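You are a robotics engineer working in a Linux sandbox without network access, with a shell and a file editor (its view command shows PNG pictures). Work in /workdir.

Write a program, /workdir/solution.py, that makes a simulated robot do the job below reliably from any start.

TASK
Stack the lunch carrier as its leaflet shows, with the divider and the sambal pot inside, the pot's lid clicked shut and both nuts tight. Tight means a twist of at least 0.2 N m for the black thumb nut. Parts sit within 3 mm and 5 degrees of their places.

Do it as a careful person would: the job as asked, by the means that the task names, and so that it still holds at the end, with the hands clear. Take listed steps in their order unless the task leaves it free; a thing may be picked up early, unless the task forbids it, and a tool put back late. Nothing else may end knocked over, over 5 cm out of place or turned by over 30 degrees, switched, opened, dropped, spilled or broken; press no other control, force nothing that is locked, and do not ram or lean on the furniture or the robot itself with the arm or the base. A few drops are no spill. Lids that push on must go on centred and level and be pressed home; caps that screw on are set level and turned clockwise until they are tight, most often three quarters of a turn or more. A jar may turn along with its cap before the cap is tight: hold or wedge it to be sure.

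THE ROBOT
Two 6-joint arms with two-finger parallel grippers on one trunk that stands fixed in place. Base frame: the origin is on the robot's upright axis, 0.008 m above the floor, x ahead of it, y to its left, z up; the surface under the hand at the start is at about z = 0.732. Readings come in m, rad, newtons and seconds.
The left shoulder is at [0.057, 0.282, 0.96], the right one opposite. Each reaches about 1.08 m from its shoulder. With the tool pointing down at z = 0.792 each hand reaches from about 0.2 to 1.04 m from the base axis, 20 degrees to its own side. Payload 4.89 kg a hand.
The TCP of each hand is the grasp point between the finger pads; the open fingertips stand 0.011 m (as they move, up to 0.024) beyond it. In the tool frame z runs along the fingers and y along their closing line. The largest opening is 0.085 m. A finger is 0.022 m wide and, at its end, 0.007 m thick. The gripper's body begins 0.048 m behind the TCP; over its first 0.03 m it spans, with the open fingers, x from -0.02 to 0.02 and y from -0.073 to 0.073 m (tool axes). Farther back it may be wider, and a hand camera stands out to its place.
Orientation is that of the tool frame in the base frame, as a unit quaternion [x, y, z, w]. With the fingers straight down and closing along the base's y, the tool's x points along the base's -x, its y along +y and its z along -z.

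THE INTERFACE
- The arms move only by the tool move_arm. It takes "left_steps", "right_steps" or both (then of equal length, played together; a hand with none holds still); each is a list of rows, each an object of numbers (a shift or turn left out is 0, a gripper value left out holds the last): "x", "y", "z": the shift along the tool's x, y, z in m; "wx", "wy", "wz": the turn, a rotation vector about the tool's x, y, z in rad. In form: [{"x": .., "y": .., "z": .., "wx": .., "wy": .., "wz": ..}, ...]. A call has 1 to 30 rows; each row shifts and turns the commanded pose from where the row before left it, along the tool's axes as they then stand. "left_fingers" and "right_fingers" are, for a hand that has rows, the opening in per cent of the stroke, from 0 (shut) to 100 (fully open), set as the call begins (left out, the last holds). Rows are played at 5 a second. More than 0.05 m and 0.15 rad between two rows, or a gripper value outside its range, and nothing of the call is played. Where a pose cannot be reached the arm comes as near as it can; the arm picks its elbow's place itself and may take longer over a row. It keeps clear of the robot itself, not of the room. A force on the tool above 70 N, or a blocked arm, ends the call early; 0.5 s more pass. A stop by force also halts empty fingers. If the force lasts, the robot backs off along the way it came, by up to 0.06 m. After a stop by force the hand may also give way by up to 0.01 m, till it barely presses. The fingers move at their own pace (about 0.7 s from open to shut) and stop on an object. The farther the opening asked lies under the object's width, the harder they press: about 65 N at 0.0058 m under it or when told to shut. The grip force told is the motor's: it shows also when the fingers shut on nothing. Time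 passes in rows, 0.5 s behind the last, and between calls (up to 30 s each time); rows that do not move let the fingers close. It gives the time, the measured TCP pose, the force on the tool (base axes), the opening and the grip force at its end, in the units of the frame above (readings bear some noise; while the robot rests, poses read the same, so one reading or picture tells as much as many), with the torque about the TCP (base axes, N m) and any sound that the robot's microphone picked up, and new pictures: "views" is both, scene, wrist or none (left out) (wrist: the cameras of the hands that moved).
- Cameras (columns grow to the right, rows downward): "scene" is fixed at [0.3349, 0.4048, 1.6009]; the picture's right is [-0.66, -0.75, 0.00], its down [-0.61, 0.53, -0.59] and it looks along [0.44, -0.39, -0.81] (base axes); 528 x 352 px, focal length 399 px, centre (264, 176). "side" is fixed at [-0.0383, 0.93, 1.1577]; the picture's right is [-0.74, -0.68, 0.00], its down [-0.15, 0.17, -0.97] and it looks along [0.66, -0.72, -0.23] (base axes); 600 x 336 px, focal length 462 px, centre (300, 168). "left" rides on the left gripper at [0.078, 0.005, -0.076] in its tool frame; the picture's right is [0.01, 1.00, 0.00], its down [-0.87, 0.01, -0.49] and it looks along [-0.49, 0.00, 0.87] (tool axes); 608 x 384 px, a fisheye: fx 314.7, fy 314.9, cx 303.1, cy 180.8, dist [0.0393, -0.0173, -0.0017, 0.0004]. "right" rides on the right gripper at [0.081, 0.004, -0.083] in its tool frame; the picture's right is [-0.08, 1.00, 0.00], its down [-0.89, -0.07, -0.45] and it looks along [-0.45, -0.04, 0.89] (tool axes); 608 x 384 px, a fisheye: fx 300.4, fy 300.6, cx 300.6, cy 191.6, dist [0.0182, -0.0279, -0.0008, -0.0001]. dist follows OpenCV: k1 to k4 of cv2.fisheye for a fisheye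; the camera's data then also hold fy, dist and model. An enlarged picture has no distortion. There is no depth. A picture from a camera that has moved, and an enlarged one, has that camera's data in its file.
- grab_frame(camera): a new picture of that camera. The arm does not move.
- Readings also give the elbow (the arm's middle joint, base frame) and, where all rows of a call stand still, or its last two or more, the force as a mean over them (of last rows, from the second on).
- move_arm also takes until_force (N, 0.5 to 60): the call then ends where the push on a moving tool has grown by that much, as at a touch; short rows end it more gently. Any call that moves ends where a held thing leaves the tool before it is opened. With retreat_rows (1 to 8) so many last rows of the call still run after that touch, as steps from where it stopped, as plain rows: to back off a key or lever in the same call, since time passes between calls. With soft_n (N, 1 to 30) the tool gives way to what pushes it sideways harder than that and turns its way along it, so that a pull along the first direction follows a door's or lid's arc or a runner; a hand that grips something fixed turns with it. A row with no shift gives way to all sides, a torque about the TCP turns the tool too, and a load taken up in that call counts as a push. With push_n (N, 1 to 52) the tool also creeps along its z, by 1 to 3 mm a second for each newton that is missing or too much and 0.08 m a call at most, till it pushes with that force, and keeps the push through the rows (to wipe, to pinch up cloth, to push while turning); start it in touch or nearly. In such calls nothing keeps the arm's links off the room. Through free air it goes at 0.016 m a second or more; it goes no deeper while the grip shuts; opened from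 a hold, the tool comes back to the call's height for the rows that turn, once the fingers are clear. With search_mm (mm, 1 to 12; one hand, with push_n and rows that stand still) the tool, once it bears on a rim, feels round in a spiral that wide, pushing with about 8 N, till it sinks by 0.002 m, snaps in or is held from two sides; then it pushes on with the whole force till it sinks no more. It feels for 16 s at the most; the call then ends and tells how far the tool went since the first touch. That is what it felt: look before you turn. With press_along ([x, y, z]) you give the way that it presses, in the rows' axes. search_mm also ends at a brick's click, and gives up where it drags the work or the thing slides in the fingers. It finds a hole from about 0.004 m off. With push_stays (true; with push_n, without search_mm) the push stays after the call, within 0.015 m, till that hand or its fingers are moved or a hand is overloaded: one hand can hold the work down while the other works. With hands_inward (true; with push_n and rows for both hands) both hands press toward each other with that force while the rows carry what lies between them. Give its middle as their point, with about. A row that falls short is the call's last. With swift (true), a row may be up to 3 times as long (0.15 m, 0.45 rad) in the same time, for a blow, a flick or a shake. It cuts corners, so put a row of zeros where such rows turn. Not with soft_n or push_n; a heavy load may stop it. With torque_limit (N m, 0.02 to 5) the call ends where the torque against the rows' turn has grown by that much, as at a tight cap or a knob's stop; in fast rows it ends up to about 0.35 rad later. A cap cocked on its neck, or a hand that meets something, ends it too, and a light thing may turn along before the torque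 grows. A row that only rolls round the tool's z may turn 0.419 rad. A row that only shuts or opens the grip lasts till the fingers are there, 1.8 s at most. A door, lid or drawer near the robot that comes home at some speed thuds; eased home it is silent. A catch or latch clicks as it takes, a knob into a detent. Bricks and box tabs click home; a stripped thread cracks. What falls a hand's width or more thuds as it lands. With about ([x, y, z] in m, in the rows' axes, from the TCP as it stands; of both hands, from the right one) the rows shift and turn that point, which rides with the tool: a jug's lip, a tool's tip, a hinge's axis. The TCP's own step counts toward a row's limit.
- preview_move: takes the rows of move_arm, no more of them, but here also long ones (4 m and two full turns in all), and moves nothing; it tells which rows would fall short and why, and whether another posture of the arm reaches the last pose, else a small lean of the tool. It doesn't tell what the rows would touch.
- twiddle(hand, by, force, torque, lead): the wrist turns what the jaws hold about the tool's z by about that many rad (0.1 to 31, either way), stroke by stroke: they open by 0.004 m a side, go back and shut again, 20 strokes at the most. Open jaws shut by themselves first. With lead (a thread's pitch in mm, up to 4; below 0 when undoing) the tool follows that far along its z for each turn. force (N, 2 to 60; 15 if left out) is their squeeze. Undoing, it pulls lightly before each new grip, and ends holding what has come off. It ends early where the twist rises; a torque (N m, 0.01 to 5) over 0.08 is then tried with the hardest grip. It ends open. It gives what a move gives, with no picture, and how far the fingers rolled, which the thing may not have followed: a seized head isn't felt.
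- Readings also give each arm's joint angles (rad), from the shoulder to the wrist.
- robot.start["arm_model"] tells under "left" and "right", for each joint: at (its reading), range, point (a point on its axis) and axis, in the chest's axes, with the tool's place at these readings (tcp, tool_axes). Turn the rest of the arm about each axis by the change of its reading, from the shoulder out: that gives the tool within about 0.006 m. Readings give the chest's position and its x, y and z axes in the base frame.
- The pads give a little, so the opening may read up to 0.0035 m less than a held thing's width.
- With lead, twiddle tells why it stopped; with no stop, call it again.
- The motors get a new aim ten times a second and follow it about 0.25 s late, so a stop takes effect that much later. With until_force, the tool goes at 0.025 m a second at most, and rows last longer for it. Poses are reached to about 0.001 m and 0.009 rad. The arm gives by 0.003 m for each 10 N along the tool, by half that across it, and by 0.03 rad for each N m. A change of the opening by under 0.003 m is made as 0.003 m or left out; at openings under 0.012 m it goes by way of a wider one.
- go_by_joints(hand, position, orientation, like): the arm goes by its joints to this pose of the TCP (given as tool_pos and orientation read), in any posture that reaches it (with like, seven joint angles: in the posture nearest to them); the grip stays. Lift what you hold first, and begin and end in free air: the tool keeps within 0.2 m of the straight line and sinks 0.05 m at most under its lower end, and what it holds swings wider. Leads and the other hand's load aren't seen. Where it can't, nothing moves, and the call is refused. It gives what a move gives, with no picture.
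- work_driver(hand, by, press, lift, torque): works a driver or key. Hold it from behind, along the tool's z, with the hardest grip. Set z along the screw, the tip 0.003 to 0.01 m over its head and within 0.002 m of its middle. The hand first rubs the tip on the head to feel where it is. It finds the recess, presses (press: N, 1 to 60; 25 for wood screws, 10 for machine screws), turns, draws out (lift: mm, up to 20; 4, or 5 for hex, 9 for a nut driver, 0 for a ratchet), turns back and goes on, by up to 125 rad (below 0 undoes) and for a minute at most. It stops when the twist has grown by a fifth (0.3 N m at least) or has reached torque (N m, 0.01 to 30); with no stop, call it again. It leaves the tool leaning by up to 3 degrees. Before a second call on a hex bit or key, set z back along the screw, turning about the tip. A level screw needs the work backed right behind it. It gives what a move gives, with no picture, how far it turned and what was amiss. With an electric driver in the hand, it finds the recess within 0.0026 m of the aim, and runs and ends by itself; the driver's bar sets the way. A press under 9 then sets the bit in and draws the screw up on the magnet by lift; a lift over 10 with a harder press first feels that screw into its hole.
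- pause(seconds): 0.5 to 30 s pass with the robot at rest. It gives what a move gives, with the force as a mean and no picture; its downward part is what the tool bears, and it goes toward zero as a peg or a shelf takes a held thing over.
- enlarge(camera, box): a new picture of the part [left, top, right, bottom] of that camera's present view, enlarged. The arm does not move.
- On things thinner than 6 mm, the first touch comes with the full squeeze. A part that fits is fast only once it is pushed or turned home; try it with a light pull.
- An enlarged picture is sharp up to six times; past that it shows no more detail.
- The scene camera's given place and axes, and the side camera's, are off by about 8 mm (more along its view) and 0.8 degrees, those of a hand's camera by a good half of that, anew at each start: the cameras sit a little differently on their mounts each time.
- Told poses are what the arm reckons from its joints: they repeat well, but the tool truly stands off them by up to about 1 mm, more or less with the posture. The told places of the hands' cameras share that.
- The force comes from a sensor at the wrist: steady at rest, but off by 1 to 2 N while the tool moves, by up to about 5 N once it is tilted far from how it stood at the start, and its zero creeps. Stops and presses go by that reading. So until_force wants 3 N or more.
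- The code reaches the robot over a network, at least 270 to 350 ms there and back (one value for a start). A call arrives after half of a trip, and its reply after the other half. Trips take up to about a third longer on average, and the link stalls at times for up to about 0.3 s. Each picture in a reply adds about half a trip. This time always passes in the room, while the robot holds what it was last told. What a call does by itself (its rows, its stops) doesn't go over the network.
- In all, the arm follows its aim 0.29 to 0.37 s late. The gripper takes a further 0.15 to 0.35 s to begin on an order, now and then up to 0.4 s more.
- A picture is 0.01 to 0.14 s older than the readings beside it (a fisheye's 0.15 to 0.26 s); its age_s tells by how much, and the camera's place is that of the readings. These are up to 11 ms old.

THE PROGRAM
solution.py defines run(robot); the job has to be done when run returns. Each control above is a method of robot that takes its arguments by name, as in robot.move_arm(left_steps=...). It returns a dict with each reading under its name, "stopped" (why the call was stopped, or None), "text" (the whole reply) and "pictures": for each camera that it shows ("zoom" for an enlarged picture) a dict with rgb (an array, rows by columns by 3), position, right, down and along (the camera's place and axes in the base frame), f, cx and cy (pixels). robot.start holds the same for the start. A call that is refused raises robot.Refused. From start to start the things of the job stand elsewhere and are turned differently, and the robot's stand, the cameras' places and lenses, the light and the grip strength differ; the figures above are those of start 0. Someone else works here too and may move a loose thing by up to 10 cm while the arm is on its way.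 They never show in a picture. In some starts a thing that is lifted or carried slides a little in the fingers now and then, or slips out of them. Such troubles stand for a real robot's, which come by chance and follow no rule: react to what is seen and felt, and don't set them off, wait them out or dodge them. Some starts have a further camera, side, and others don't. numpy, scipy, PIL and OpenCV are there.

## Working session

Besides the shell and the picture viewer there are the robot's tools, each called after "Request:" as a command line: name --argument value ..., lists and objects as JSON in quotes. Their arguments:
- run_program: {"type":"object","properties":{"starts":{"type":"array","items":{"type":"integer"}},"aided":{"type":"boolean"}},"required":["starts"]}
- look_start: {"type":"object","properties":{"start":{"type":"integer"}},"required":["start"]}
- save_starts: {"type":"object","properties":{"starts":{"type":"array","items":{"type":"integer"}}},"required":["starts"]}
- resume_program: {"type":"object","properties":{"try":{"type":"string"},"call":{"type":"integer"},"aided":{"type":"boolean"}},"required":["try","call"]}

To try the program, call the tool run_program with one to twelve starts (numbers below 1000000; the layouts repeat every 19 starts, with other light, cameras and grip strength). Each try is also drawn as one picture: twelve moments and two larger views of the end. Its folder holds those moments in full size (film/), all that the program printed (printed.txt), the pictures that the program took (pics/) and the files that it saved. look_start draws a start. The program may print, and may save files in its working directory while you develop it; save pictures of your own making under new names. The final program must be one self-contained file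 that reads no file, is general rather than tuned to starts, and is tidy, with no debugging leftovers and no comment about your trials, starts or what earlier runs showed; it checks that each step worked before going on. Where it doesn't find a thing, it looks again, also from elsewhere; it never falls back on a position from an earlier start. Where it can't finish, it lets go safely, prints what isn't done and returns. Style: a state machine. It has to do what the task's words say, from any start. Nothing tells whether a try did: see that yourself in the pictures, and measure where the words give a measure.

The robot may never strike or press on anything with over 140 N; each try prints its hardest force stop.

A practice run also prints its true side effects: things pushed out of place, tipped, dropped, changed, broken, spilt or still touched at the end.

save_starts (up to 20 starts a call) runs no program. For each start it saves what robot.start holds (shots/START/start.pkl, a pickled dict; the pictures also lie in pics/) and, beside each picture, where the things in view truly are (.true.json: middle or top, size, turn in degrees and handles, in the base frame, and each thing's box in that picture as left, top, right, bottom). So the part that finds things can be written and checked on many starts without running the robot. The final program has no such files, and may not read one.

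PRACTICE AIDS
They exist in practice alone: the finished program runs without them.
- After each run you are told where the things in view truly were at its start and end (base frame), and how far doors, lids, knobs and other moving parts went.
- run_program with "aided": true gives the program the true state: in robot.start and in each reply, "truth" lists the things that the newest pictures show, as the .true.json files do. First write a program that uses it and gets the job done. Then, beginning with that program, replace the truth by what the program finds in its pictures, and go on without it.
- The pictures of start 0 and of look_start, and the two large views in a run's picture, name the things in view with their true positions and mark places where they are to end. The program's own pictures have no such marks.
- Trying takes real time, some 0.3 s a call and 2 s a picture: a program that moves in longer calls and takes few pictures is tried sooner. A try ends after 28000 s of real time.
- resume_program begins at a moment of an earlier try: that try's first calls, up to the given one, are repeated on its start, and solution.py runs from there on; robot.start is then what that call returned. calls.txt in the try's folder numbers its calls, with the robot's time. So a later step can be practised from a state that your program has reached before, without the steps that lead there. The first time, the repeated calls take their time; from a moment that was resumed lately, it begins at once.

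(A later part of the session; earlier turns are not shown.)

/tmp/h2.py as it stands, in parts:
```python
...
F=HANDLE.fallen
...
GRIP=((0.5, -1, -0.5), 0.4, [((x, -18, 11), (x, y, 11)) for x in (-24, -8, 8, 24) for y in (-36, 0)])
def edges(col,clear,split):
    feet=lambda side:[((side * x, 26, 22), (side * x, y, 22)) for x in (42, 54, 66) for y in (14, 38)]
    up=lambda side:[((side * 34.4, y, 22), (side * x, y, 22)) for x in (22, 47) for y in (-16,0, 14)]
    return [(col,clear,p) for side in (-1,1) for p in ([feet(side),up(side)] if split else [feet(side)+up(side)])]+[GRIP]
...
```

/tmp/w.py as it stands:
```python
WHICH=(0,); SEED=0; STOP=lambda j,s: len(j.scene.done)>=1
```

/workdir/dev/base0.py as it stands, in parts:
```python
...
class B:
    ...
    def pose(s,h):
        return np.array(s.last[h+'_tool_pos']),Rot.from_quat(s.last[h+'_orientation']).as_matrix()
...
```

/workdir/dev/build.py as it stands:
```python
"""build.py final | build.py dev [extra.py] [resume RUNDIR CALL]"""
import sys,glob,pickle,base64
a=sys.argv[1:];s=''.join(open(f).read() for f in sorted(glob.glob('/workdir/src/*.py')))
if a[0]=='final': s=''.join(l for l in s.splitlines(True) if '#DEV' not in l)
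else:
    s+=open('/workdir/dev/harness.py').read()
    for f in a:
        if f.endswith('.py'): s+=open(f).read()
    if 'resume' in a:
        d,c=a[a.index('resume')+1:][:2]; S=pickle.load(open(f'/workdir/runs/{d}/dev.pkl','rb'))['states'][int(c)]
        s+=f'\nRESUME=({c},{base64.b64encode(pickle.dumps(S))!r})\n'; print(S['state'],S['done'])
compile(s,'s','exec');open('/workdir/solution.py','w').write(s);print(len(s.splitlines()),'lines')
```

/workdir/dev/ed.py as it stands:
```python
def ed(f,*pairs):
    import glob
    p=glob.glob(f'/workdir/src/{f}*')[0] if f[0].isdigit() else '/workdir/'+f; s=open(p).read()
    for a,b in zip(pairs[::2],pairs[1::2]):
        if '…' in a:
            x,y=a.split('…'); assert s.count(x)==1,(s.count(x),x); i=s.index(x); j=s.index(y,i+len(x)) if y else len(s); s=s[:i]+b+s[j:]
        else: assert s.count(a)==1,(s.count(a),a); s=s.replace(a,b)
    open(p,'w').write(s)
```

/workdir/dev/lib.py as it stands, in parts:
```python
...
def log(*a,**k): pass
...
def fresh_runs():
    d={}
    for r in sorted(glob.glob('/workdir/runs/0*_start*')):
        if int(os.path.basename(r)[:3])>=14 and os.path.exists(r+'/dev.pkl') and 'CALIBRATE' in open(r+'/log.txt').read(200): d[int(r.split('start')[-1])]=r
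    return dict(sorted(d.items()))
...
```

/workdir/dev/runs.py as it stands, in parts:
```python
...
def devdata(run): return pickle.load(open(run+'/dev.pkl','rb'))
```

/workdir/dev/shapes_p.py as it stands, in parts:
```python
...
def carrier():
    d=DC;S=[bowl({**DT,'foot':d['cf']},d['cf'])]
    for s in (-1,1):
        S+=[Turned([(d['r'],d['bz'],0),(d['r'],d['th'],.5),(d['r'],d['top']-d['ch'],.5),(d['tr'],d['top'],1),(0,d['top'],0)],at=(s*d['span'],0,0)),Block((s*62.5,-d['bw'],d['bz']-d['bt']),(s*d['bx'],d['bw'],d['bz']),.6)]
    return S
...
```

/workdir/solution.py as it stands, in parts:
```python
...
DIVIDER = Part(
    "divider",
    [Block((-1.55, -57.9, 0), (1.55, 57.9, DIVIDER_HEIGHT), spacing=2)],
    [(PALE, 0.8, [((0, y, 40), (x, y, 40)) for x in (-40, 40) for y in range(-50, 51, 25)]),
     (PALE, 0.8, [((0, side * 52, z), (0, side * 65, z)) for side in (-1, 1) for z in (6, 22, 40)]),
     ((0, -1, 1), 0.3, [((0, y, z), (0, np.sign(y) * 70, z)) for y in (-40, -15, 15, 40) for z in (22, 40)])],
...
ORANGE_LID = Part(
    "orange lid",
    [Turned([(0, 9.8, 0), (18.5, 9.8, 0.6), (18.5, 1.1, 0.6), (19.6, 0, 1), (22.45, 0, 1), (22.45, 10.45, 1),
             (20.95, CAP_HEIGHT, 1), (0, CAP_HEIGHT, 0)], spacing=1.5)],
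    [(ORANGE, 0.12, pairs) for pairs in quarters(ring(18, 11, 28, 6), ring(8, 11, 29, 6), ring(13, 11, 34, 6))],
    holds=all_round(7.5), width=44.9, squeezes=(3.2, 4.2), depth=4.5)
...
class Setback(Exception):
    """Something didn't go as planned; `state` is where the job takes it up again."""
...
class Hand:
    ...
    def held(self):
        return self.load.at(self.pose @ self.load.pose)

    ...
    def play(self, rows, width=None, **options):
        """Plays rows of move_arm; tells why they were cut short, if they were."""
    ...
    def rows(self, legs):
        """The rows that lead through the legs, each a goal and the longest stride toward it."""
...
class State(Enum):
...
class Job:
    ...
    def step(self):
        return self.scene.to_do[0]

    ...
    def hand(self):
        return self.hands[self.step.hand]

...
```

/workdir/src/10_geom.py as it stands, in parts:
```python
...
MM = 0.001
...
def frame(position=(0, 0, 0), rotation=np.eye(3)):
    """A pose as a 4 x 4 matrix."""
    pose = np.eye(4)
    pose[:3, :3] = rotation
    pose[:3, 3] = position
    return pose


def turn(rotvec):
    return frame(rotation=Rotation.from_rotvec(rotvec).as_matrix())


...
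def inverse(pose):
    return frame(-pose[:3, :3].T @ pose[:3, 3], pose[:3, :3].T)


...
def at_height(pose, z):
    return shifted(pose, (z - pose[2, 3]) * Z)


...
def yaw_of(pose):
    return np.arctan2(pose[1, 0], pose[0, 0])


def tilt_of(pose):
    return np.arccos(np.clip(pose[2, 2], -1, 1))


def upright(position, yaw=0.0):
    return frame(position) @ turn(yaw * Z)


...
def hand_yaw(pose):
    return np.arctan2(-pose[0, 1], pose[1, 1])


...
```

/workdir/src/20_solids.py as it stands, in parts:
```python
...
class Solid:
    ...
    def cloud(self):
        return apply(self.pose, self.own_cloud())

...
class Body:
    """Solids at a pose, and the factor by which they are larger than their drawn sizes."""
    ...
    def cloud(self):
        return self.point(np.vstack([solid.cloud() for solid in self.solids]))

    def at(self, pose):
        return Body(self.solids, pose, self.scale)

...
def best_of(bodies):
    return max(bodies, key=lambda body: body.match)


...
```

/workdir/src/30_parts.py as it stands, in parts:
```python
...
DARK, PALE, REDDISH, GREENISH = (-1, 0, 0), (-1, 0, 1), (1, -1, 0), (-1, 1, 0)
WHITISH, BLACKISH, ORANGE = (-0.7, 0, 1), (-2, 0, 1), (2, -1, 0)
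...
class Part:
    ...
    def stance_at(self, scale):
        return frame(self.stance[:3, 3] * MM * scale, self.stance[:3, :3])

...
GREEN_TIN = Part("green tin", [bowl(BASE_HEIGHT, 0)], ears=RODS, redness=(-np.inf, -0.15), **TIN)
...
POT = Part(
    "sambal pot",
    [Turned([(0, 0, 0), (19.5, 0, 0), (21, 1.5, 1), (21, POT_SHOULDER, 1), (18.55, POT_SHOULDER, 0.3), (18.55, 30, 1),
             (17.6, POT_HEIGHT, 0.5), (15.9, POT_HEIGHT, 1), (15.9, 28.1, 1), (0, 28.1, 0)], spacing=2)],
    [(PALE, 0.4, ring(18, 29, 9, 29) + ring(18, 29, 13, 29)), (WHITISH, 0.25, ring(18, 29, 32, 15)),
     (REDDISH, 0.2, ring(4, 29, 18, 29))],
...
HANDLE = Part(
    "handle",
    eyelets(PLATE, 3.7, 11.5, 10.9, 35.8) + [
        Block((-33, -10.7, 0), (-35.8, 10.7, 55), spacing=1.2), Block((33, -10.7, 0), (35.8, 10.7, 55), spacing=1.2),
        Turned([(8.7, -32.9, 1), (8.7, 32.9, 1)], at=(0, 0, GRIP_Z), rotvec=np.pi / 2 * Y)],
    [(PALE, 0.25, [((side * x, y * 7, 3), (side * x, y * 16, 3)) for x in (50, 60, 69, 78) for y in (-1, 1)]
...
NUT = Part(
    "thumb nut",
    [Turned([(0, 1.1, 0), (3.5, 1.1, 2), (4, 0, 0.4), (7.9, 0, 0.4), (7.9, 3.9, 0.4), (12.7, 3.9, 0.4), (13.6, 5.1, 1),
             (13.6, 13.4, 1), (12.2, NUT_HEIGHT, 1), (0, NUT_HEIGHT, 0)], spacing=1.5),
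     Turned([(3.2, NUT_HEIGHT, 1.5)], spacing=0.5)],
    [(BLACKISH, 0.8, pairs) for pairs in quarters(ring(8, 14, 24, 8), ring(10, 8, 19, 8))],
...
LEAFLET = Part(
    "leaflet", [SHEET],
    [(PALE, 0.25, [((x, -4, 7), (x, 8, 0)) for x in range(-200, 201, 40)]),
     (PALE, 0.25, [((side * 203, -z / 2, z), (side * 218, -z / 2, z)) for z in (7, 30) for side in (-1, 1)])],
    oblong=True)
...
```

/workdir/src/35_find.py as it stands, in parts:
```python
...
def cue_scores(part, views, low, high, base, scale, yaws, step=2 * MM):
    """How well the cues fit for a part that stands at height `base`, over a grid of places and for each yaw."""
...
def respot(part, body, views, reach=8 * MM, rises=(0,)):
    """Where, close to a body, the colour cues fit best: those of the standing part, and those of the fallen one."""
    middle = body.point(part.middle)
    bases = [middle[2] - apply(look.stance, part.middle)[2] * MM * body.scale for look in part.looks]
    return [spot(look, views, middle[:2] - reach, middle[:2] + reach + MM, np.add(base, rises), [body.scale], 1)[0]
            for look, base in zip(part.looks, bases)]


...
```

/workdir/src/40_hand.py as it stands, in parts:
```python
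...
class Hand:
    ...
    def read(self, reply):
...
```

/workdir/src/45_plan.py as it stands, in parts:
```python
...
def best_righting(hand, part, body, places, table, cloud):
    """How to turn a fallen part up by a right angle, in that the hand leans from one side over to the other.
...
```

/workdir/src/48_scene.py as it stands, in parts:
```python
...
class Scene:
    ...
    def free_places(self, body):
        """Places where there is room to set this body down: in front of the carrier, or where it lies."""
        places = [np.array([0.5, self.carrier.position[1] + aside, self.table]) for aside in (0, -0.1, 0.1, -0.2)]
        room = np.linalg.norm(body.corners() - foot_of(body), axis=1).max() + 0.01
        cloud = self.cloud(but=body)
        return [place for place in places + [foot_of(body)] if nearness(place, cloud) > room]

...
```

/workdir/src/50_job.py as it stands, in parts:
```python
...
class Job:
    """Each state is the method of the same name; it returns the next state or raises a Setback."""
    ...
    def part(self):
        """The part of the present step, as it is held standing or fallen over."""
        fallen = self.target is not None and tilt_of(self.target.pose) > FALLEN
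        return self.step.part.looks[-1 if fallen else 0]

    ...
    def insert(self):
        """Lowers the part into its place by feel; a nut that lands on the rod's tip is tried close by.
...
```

View /tmp/v/a.png

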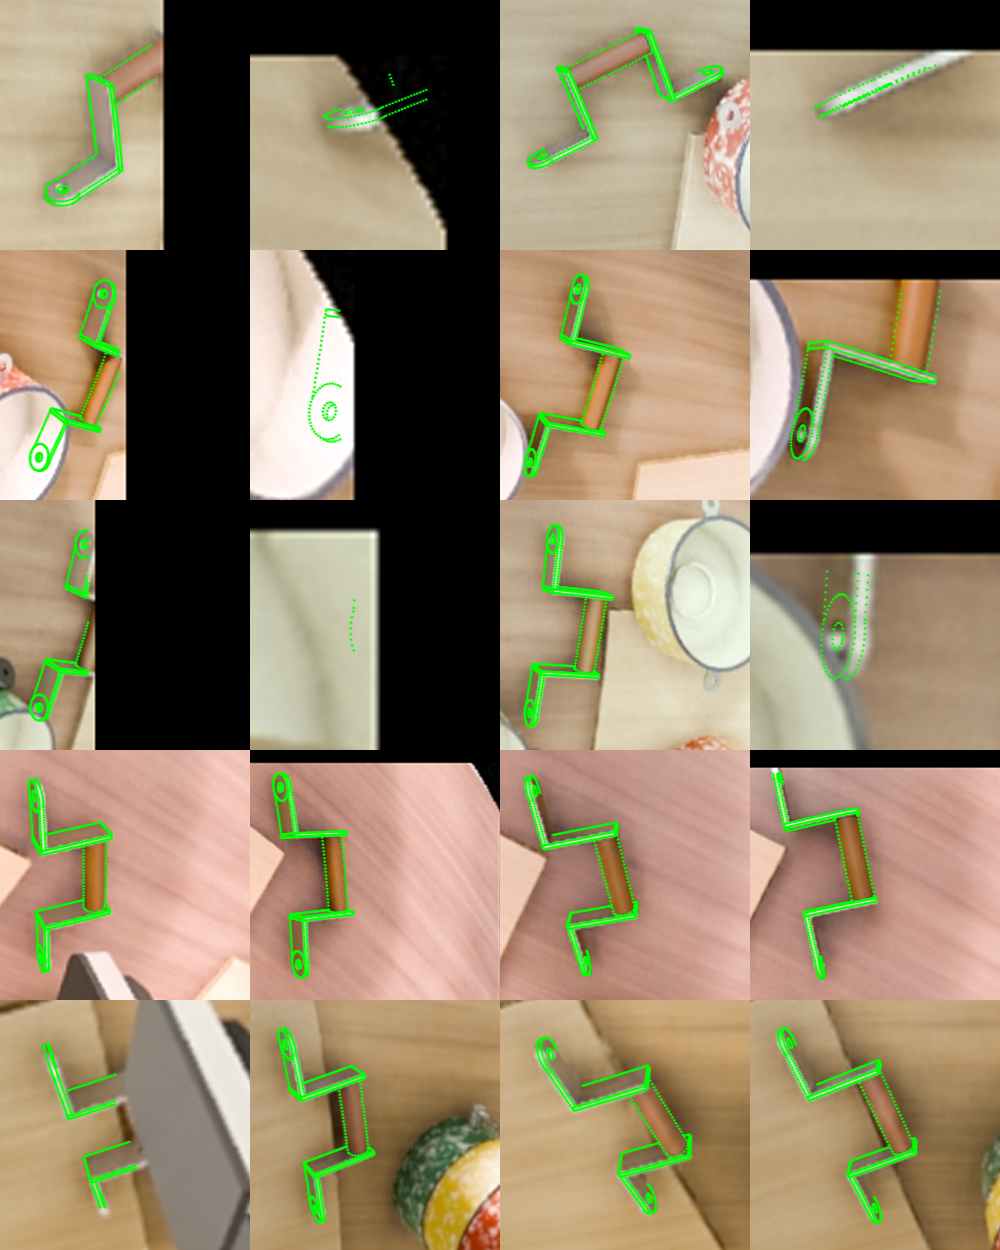

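```bash
cd /workdir; . dev/env; cat > /tmp/h3.py <<'E'
exec(open('/tmp/h2.py').read().split("VAR=")[0])
GP=GRIP[2]
C=edges((0,0,1),.5,1)+edges(PALE,.3,1)[:4]+[((0,-1,0),.3,GP),((1,-1,0),.2,GP),((1,-2,0),.3,GP)]
for br in (3,5):
  F.brush=br
  for lab,car,b,SW,CL in D:
    P=b.pose@inverse(F.stance_at(b.scale))
    for V in SW+CL:
        M=np.array([cue_scores(replace(F,cues=[c]),V,P[:2,3],P[:2,3]+.001,P[2,3],b.scale,[yaw_of(P)]).ravel()[0] for c in C]);print(lab,M)
E
time python /tmp/h3.py
```

```text
[[  0.   27.5  11.5]
 [  0.  -27.5  11.5]
 [  0.   26.   22.2]
 [  0.  -18.3  11.5]]
19_27 [0.82 0.8  0.71 0.8  0.41 0.66 0.78 0.64 0.65 0.29 0.84 0.72]
19_27 [0.94 0.95 0.95 0.92 0.32 0.89 0.94 0.88 0.87 0.23 0.87 0.59]
19_28 [ 0.59  0.89  0.91  0.87 -0.06  0.33  0.86  0.91  0.89 -0.3   0.4  -0.04]
19_28 [0.91 0.95 0.95 0.95 0.72 0.91 0.95 0.95 0.95 0.15 0.85 0.52]
19_33 [ 0.9   0.88  0.85  0.83 -0.37  0.88  0.89  0.83  0.83 -0.41  0.06 -0.4 ]
19_33 [ 0.95  0.95  0.95  0.95  0.1   0.89  0.95  0.95  0.95 -0.12  0.46  0.02]
20_25 [0.95 0.94 0.95 0.95 0.84 0.94 0.95 0.94 0.94 0.4  0.85 0.65]
20_25 [0.95 0.95 0.95 0.95 0.82 0.95 0.95 0.95 0.95 0.44 0.85 0.61]
20_25 [0.95 0.95 0.95 0.95 0.82 0.95 0.95 0.92 0.94 0.53 0.8  0.69]
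152 [0.95 0.95 0.94 0.95 0.13 0.95 0.93 0.95 0.94 0.06 0.84 0.29]
152 [0.93 0.94 0.94 0.94 0.19 0.94 0.94 0.94 0.94 0.14 0.84 0.37]
152 [ 0.95  0.95  0.95  0.95 -0.13  0.95  0.95  0.95  0.95 -0.08  0.64  0.03]
19_27 [0.71 0.78 0.6  0.76 0.62 0.52 0.69 0.56 0.62 0.57 0.78 0.72]
19_27 [0.83 0.88 0.81 0.87 0.68 0.69 0.85 0.74 0.77 0.46 0.95 0.82]
19_28 [ 0.41  0.85  0.91  0.86 -0.02  0.28  0.86  0.83  0.89 -0.27  0.37 -0.04]
19_28 [0.91 0.95 0.95 0.95 0.76 0.91 0.95 0.95 0.95 0.47 0.86 0.67]
19_33 [ 0.83  0.86  0.85  0.83 -0.26  0.73  0.88  0.79  0.83 -0.38  0.15 -0.33]
19_33 [ 0.94  0.95  0.95  0.95  0.25  0.79  0.95  0.95  0.95 -0.05  0.69  0.16]
20_25 [0.84 0.94 0.95 0.95 0.91 0.8  0.95 0.93 0.94 0.62 0.92 0.81]
20_25 [0.87 0.95 0.95 0.95 0.77 0.81 0.95 0.95 0.93 0.48 0.94 0.53]
20_25 [0.83 0.95 0.95 0.95 0.82 0.77 0.95 0.92 0.92 0.52 0.91 0.63]
152 [ 0.92  0.94  0.89  0.94  0.04  0.86  0.91  0.84  0.94 -0.01  0.79  0.13]
152 [0.91 0.94 0.91 0.94 0.17 0.87 0.94 0.84 0.94 0.09 0.81 0.3 ]
152 [ 0.95  0.95  0.95  0.95 -0.02  0.92  0.95  0.94  0.95 -0.02  0.82  0.08]
real	0m3.453s
user	0m3.384s
sys	0m0.068s
```

```bash
cd /workdir; . dev/env; sed -i 's/^VAR=.*/R=((1,-1,0),.12,GRIP[2]);VAR={"B":(edges((0,0,1),.5,1)[:4],3),"B+R":(edges((0,0,1),.5,1)[:4]+[R],3),"W":(edges(WHITISH,.4,1)[:4],3)}/' /tmp/h2.py; time python /tmp/h2.py
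```

```text
[[  0.   27.5  11.5]
 [  0.  -27.5  11.5]
 [  0.   26.   22.2]
 [  0.  -18.3  11.5]]
B
  19_27  sweep 0.65*(0,3) 0.35 0.29 | close 0.78 (0,3)
  19_28  sweep 0.74*(1,2) 0.40 0.34 | close 0.82 (2,2)
  19_33  sweep 0.73*(2,3) 0.30 0.30 | close 0.76 (0,3)
  20_25  sweep 0.88*(3,3) 0.27 0.27 | close 0.87 (0,3) | close 0.87 (0,3)
  152    sweep 0.75*(2,4) 0.33 0.33 sweep 0.76*(2,4) 0.31 0.31 | close 0.69 (0,4)
B+R
  19_27  sweep 0.66*(0,3) 0.35 0.26 | close 0.78 (0,3)
  19_28  sweep 0.65*(1,2) 0.39 0.27 | close 0.83 (2,2)
  19_33  sweep 0.46*(13,3) 0.27 0.26 | close 0.70 (0,3)
  20_25  sweep 0.88*(3,3) 0.26 0.26 | close 0.87 (0,3) | close 0.86 (0,3)
  152    sweep 0.75*(2,4) 0.31 0.29 sweep 0.77*(2,4) 0.27 0.26 | close 0.69 (0,4)
W
  19_27  sweep 0.58*(0,3) 0.29 0.24 | close 0.77 (0,3)
  19_28  sweep 0.68*(1,2) 0.32 0.30 | close 0.83 (0,2)
  19_33  sweep 0.72*(2,3) 0.28 0.28 | close 0.77 (0,3)
  20_25  sweep 0.87*(3,3) 0.30 0.24 | close 0.88 (0,3) | close 0.87 (0,3)
  152    sweep 0.74*(2,4) 0.33 0.33 sweep 0.76*(2,4) 0.30 0.29 | close 0.70 (0,4)
real	1m41.443s
user	1m38.802s
sys	0m3.198s
```

```bash
cd /workdir; . dev/env; grep -n "class Body" -A16 src/20_solids.py; python - <<'E'
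import sys; sys.path.insert(0,'dev')
from ed import ed
ed('30','HANDLE.may_fall(…POT.may_fall','''HANDLE.may_fall(
    X, [(BRIGHT, 0.5, pairs) for side in (-1, 1) for pairs in (
        [((side * x, 26, 22), (side * x, y, 22)) for x in (42, 54, 66) for y in (14, 38)],
        [((side * 34.4, y, 22), (side * x, y, 22)) for x in (22, 47) for y in (-16, 0, 14)])],
    brush=3, width=71.6, depth=4)
''',
'WHITISH, BLACKISH, ORANGE = (-0.7, 0, 1), (-2, 0, 1), (2, -1, 0)','BRIGHT, WHITISH, BLACKISH, ORANGE = (0, 0, 1), (-0.7, 0, 1), (-2, 0, 1), (2, -1, 0)',
'def may_fall(self, axis, cues, **grip):','def may_fall(self, axis, cues, **changes):','gape=9.0, **grip)','gape=9.0, **changes)')
ed('45','''    Gives the cost, the tool's pose for the grip, and the part's pose when it is set down at one of the places."""
''','''    Gives the cost, the tool's pose for the grip, and the part's pose when it is set down at one of the places.
    Where the hand has no room to lean far enough, the part is only moved into the open as it lies."""
''',
'''        cost = 0.06 * hand_yaw(tool) ** 2 + 0.3 * (lean ** 2 + last ** 2) + 15 * (needed - last) ** 2
        if abs(needed - last) > 0.45 or cost >= best[0]:
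''','''        cost, goals = 15 * (needed - last) ** 2, places
        if cost > 3:
            cost, last, goals = 4, lean, [place for place in places if np.linalg.norm(place - middle) > 0.06]
        cost += 0.06 * hand_yaw(tool) ** 2 + 0.3 * (lean ** 2 + last ** 2)
        if cost >= best[0]:
''','for place, turned in product(places, np.arange(-1.8, 1.9, 0.6)):','for place, turned in product(goals, np.arange(-1.8, 1.9, 0.6)):')
ed('50','''                guesses = respot(part, best_of(guesses), views, 0.02, np.arange(-3, 4) * 8 * MM)
''','''                guesses = [guess.at(guess.pose)] + respot(part, best_of(guesses), views, 0.02, np.arange(-3, 4) * 0.008)
''')
E
cat > /tmp/t152d.py <<'E'
from lib import *
import types
st=pickle.load(open(sorted(glob.glob('shots/*/start.pkl'))[0],'rb'))
job=Job(types.SimpleNamespace(start=st));sc=job.scene;s=.962
sc.carrier=Body(GREEN_TIN.solids,upright((.782,.053,.7315),.3),s);sc.done,sc.to_do=sc.to_do[:6],sc.to_do[6:]
S=[x for x in devdata(fresh_runs()[19])['states'].values()][-1]
R=[r for k,r in fresh_runs().items() if k%19==0];print(R)
for r in R:
    S=list(devdata(r)['states'].values())[-1]
    if S.get('leaflet'): sc.leaflet=Body(LEAFLET.solids,*S['leaflet'][:2]);sc.carrier.pose=at_height(S['carrier'][0],.7315)
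sc.guesses={NUT:[Body(NUT.solids,upright(p),s) for p in ((.86,-.267,.742),(.73,-.378,.7315))]}
P=pickle.load(open('/tmp/h152b.pkl','rb'));h=job.hands['right']
for dx,dy,yaw in ((0,0,0),(.03,0,-.08),(.06,0,-.14),(.085,0,-.17),(.085,.03,-.17),(0.02,.03,-.6)):
    b=Body(HANDLE.solids,frame(P[:3,3]+(dx,dy,0),turn(yaw*Z)[:3,:3]@P[:3,:3]),s)
    for _ in range(3):
        t=time.time();c,tool,rest=best_righting(h,HANDLE.fallen,b,sc.free_places(b),sc.table,sc.cloud())
        if tool is None: print(dx,dy,'none');break
        print(dx,dy,'cost %.2f yaw %.2f lean %.2f'%(c,hand_yaw(tool),np.arctan2(-tool[2,0],-tool[2,2])),rest[:3,3],'tilt %.0f'%np.degrees(tilt_of(rest)),'%.1fs'%(time.time()-t))
        b=b.at(rest)
        if tilt_of(rest)<.9: break
E
python /tmp/t152d.py; python /tmp/t152c.py
```

```text
123:class Body:
124-    """Solids at a pose, and the factor by which they are larger than their drawn sizes."""
125-
126-    def __init__(self, solids, pose, scale=1.0):
127-        self.solids, self.pose, self.scale = solids, pose, scale
128-        self.match = self.evidence = 0.0
129-
130-    @property
131-    def position(self):
132-        return self.pose[:3, 3]
133-
134-    def point(self, local):
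135-        return apply(self.pose, np.asarray(local, float) * MM * self.scale)
136-
137-    def local(self, points):
138-        return apply(inverse(self.pose), points) / (MM * self.scale)
139-
['/workdir/runs/014_start0', '/workdir/runs/017_start19', '/workdir/runs/023_start57']
0 0 cost 3.50 yaw -0.98 lean 0.18 [ 0.51 -0.05  0.74] tilt 23 0.2s
0.03 0 cost 4.14 yaw -1.06 lean -0.35 [0.52 0.05 0.74] tilt 90 0.2s
0.03 0 cost 0.41 yaw -0.00 lean 0.53 [ 0.5  -0.15  0.73] tilt 3 0.2s
0.06 0 cost 4.15 yaw -1.12 lean -0.35 [0.52 0.05 0.74] tilt 90 0.2s
0.06 0 cost 0.41 yaw -0.00 lean 0.53 [ 0.5  -0.15  0.73] tilt 3 0.2s
0.085 0 cost 4.15 yaw -1.15 lean -0.35 [0.52 0.05 0.74] tilt 90 0.1s
0.085 0 cost 0.41 yaw -0.00 lean 0.53 [ 0.5  -0.15  0.73] tilt 3 0.2s
0.085 0.03 cost 4.24 yaw 1.99 lean 0.00 [0.48 0.05 0.74] tilt 90 0.2s
0.085 0.03 cost 2.92 yaw -0.00 lean -0.52 [0.49 0.05 0.74] tilt 24 0.1s
0.02 0.03 cost 4.16 yaw 1.56 lean 0.18 [0.48 0.05 0.74] tilt 90 0.2s
0.02 0.03 cost 2.92 yaw -0.00 lean -0.52 [0.49 0.05 0.74] tilt 24 0.1s
[('0.25', array([ 737.85, -112.74,  744.95]), array([0.71, 0.71, 0.  ])), ('0.68', array([ 755.85, -104.74,  752.95]), array([-0.87, -0.5 ,  0.  ]))]
match 0.61 like 0.69 [ 757.2  -104.32  752.95] 90.00000000072515 [-0.83 -0.56 -0.  ]
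match 0.61 like 0.69 [ 757.2  -104.33  752.95] 90.00000000071765 [-0.83 -0.56 -0.  ]
[('0.26', array([ 759.2 , -110.33,  752.95])), ('0.75', array([ 757.2 , -104.33,  752.95]))]
[('0.76', array([ 756.  , -104.  ,  754.56])), ('0.34', array([836.  , 134.  , 754.56])), ('0.33', array([810.  , 180.  , 742.56])), ('0.30', array([878.  , 172.  , 742.56])), ('0.30', array([1024.  ,  -52.  ,  772.56]))]
[('0.28', array([ 759.2 , -110.33,  752.95])), ('0.76', array([ 757.2 , -104.33,  752.95]))]
[('0.76', array([ 756.  , -104.  ,  754.56])), ('0.31', array([792.  , -36.  , 754.56])), ('0.31', array([996.  , 176.  , 772.56])), ('0.30', array([1026.  ,  -52.  ,  772.56])), ('0.28', array([834.  , 130.  , 754.56]))]
```

```bash
cd /workdir; . dev/env; python - <<'E'
import sys; sys.path.insert(0,'dev')
from ed import ed
ed('45','        if cost > 3:\n','        if abs(needed - last) > (0.3 if part.oblong else 0.45):\n',
'''                if total < best[0]:
                    best = total, tool, rest
''','''                total += max(rest[0, 2] - 0.45, 0)    # left lying, it is handier with its top toward the robot
                if total < best[0]:
                    best = total, tool, rest
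''')
E
python /tmp/t152d.py; cat dev/x_flip.py | head -40
```

```text
['/workdir/runs/014_start0', '/workdir/runs/017_start19', '/workdir/runs/023_start57']
0 0 cost 4.06 yaw -0.98 lean 0.00 [0.52 0.05 0.74] tilt 90 0.4s
0 0 cost 0.41 yaw -0.00 lean 0.53 [ 0.5  -0.15  0.73] tilt 3 0.2s
0.03 0 cost 4.14 yaw -1.06 lean -0.35 [0.52 0.05 0.74] tilt 90 0.4s
0.03 0 cost 0.41 yaw -0.00 lean 0.53 [ 0.5  -0.15  0.73] tilt 3 0.2s
0.06 0 cost 4.15 yaw -1.12 lean -0.35 [0.52 0.05 0.74] tilt 90 0.4s
0.06 0 cost 0.41 yaw -0.00 lean 0.53 [ 0.5  -0.15  0.73] tilt 3 0.2s
0.085 0 cost 4.15 yaw -1.15 lean -0.35 [0.52 0.05 0.74] tilt 90 0.4s
0.085 0 cost 0.41 yaw -0.00 lean 0.53 [ 0.5  -0.15  0.73] tilt 3 0.2s
0.085 0.03 cost 4.24 yaw -1.15 lean -0.52 [0.52 0.05 0.74] tilt 90 0.3s
0.085 0.03 cost 0.41 yaw -0.00 lean 0.53 [ 0.5  -0.15  0.73] tilt 3 0.2s
0.02 0.03 cost 4.25 yaw 1.56 lean 0.18 [0.49 0.07 0.74] tilt 90 0.4s
0.02 0.03 cost 0.50 yaw -1.20 lean -1.05 [0.5  0.05 0.73] tilt 0 0.1s

_pick = Job.pick; PHASE = [0]
_UP = list(NUT.core)
_DOWN = [Turned([(r, NUT_HEIGHT - z, w) for r, z, w in s.profile[::-1]], spacing=s.spacing) for s in _UP]
def flip_pick(job):
    k = len(job.scene.done)
    if k == 7 + int(SPY.start['left_tool_pos'][0] * 1e4) % 2 and PHASE[0] < 2 and tilt_of(job.target.pose) < 0.33:
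        for s in job.scene.to_do: s.solids
        PHASE[0] += 1
        NUT.core[:] = _DOWN if PHASE[0] == 1 else _UP
        t = job.target; t.solids = NUT.solids; t.pose = t.pose @ frame(NUT_HEIGHT * MM * t.scale * Z) @ turn(np.pi * X)
        job.setbacks[k] = 1
        log('FLIP', PHASE[0])
        if PHASE[0] == 2: return State.SEARCH
    return _pick(job)
Job.pick = flip_pick
```

```bash
cd /workdir; . dev/env; for f in runs/0{14,17,18,20,21,22,23,24,26}_*/log.txt; do awk -v f=$(basename $(dirname $f)) '/=====/{s=$4" "$5" "$6} /SETBACK.*left the tool/{match($0,/row [0-9]+/); print f, s, substr($0,RSTART,RLENGTH)}' $f; done; grep -H "left the tool" runs/02[57]*/printed.txt | sed 's/the right arm was stopped in//; s/(.*//'
```

```text
014_start0 INSPECT divider cpu row 16
017_start20 PICK divider cpu row 5
017_start24 CARRY thumb nut row 8
018_start24 CARRY divider cpu row 10
018_start30 CARRY yellow tin row 8
018_start32 CARRY red tin row 9
021_start24 PICK divider cpu row 6
022_start47 CARRY handle cpu row 6
022_start48 CARRY thumb nut row 8
022_start54 PICK sambal pot row 1
022_start54 PICK sambal pot row 4
023_start58 LIFT divider cpu row 5
023_start59 LIFT green lid row 5
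023_start63 LIFT divider cpu row 7
023_start63 CARRY green lid row 5
023_start63 LIFT green lid row 7
023_start68 INSPECT divider cpu row 10
024_start113 CARRY thumb nut row 3
024_start77 INSPECT divider cpu row 8
026_start101 INSPECT divider cpu row 4
026_start101 LIFT thumb nut row 7
026_start141 LIFT divider cpu row 7
026_start143 LIFT thumb nut row 6
026_start143 CARRY thumb nut row 8
026_start148 CARRY orange lid row 12
runs/025_start103/printed.txt:lift:  row 5 
runs/025_start103/printed.txt:lift:  row 7 
runs/025_start103/printed.txt:carry:  row 5 
runs/025_start108/printed.txt:lift:  row 1 
runs/025_start109/printed.txt:carry:  row 9 
runs/025_start111/printed.txt:lift:  row 7 
runs/027_start152/printed.txt:carry:  row 6 
runs/027_start157/printed.txt:carry:  row 11 
runs/027_start158/printed.txt:carry:  row 9 
```

```bash
cd /workdir; . dev/env; cat > dev/x_slip.py <<'E'

PATIENCE = 8
_move = Hand.move; _recover = Job.recover; RNG = []; SEEN = set(); ARMED = [False]
def STOP(job, state):
    if not RNG: RNG.append(np.random.default_rng(int(SPY.start['left_tool_pos'][0] * 1e5) + SEED))
    if not job.scene.to_do or job.step.action != 'fit': return True
    if state in (State.INSPECT, State.CARRY) and id(job.step) not in SEEN:
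        SEEN.add(id(job.step)); ARMED[0] = RNG[0].random() < ODDS.get(job.step.part.name, .4)
    return False
def slip_move(h, *goals, **kw):
    if not (ARMED[0] and h.load): return _move(h, *goals, **kw)
    ARMED[0] = False; rows = h.rows([(g, 0.032) for g in goals]); n = max(min(RNG[0].integers(2, 10), len(rows) - 2), 1)
    h.play(rows[:n]); at = h.held.position
    h.play(rows[n:n + 4] + [{}] * 4, h.opening + 0.012); h.load = None
    log('FELL', JOB.step.part.name, at, [(t['centre'], t['tilt']) for t in SPY.grab_frame(camera='scene').get('truth', []) if JOB.step.part.name in t['name']])
    raise Setback('FORCED ' + JOB.step.part.name, State.SEARCH)
Hand.move = slip_move
def skip_recover(job, state, setback):
    nxt = _recover(job, state, setback); part = job.step.part
    if nxt is State.GIVE_UP and part in (DIVIDER, POT, ORANGE_LID) and not job.hand.load:
        print('SKIPPED', part.name); log('SKIPPED', part.name)
        job.scene.to_do = [s for s in job.scene.to_do if s.part is not part and not (part is POT and s.part is ORANGE_LID)]
        job.setbacks[len(job.scene.done)] = 0; job.target = None; job.scene.bumps = []
        return State.FIND_PART
    return nxt
Job.recover = skip_recover
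E
echo "SEED=1; ODDS={'handle':.8,'yellow tin':.25,'red tin':.3,'sambal pot':.3,'divider':.35,'orange lid':.4,'green lid':.4,'thumb nut':.5}" > /tmp/w.py
python dev/build.py dev && python dev/fake.py 8 2>&1 | tail -3; python dev/build.py dev dev/x_slip.py /tmp/w.py; tail -5 solution.py
```

```text
2371 lines
INSERT RELEASE CHECK REACH_NUT STEADY RUN_DOWN LET_UP CHECK REACH_NUT STEADY RUN_DOWN TIGHTEN LET_UP CHECK REACH_NUT STEADY RUN_DOWN TIGHTEN LET_UP CHECK FINISH 164
2398 lines
        job.setbacks[len(job.scene.done)] = 0; job.target = None; job.scene.bumps = []
        return State.FIND_PART
    return nxt
Job.recover = skip_recover
SEED=1; ODDS={'handle':.8,'yellow tin':.25,'red tin':.3,'sambal pot':.3,'divider':.35,'orange lid':.4,'green lid':.4,'thumb nut':.5}
```

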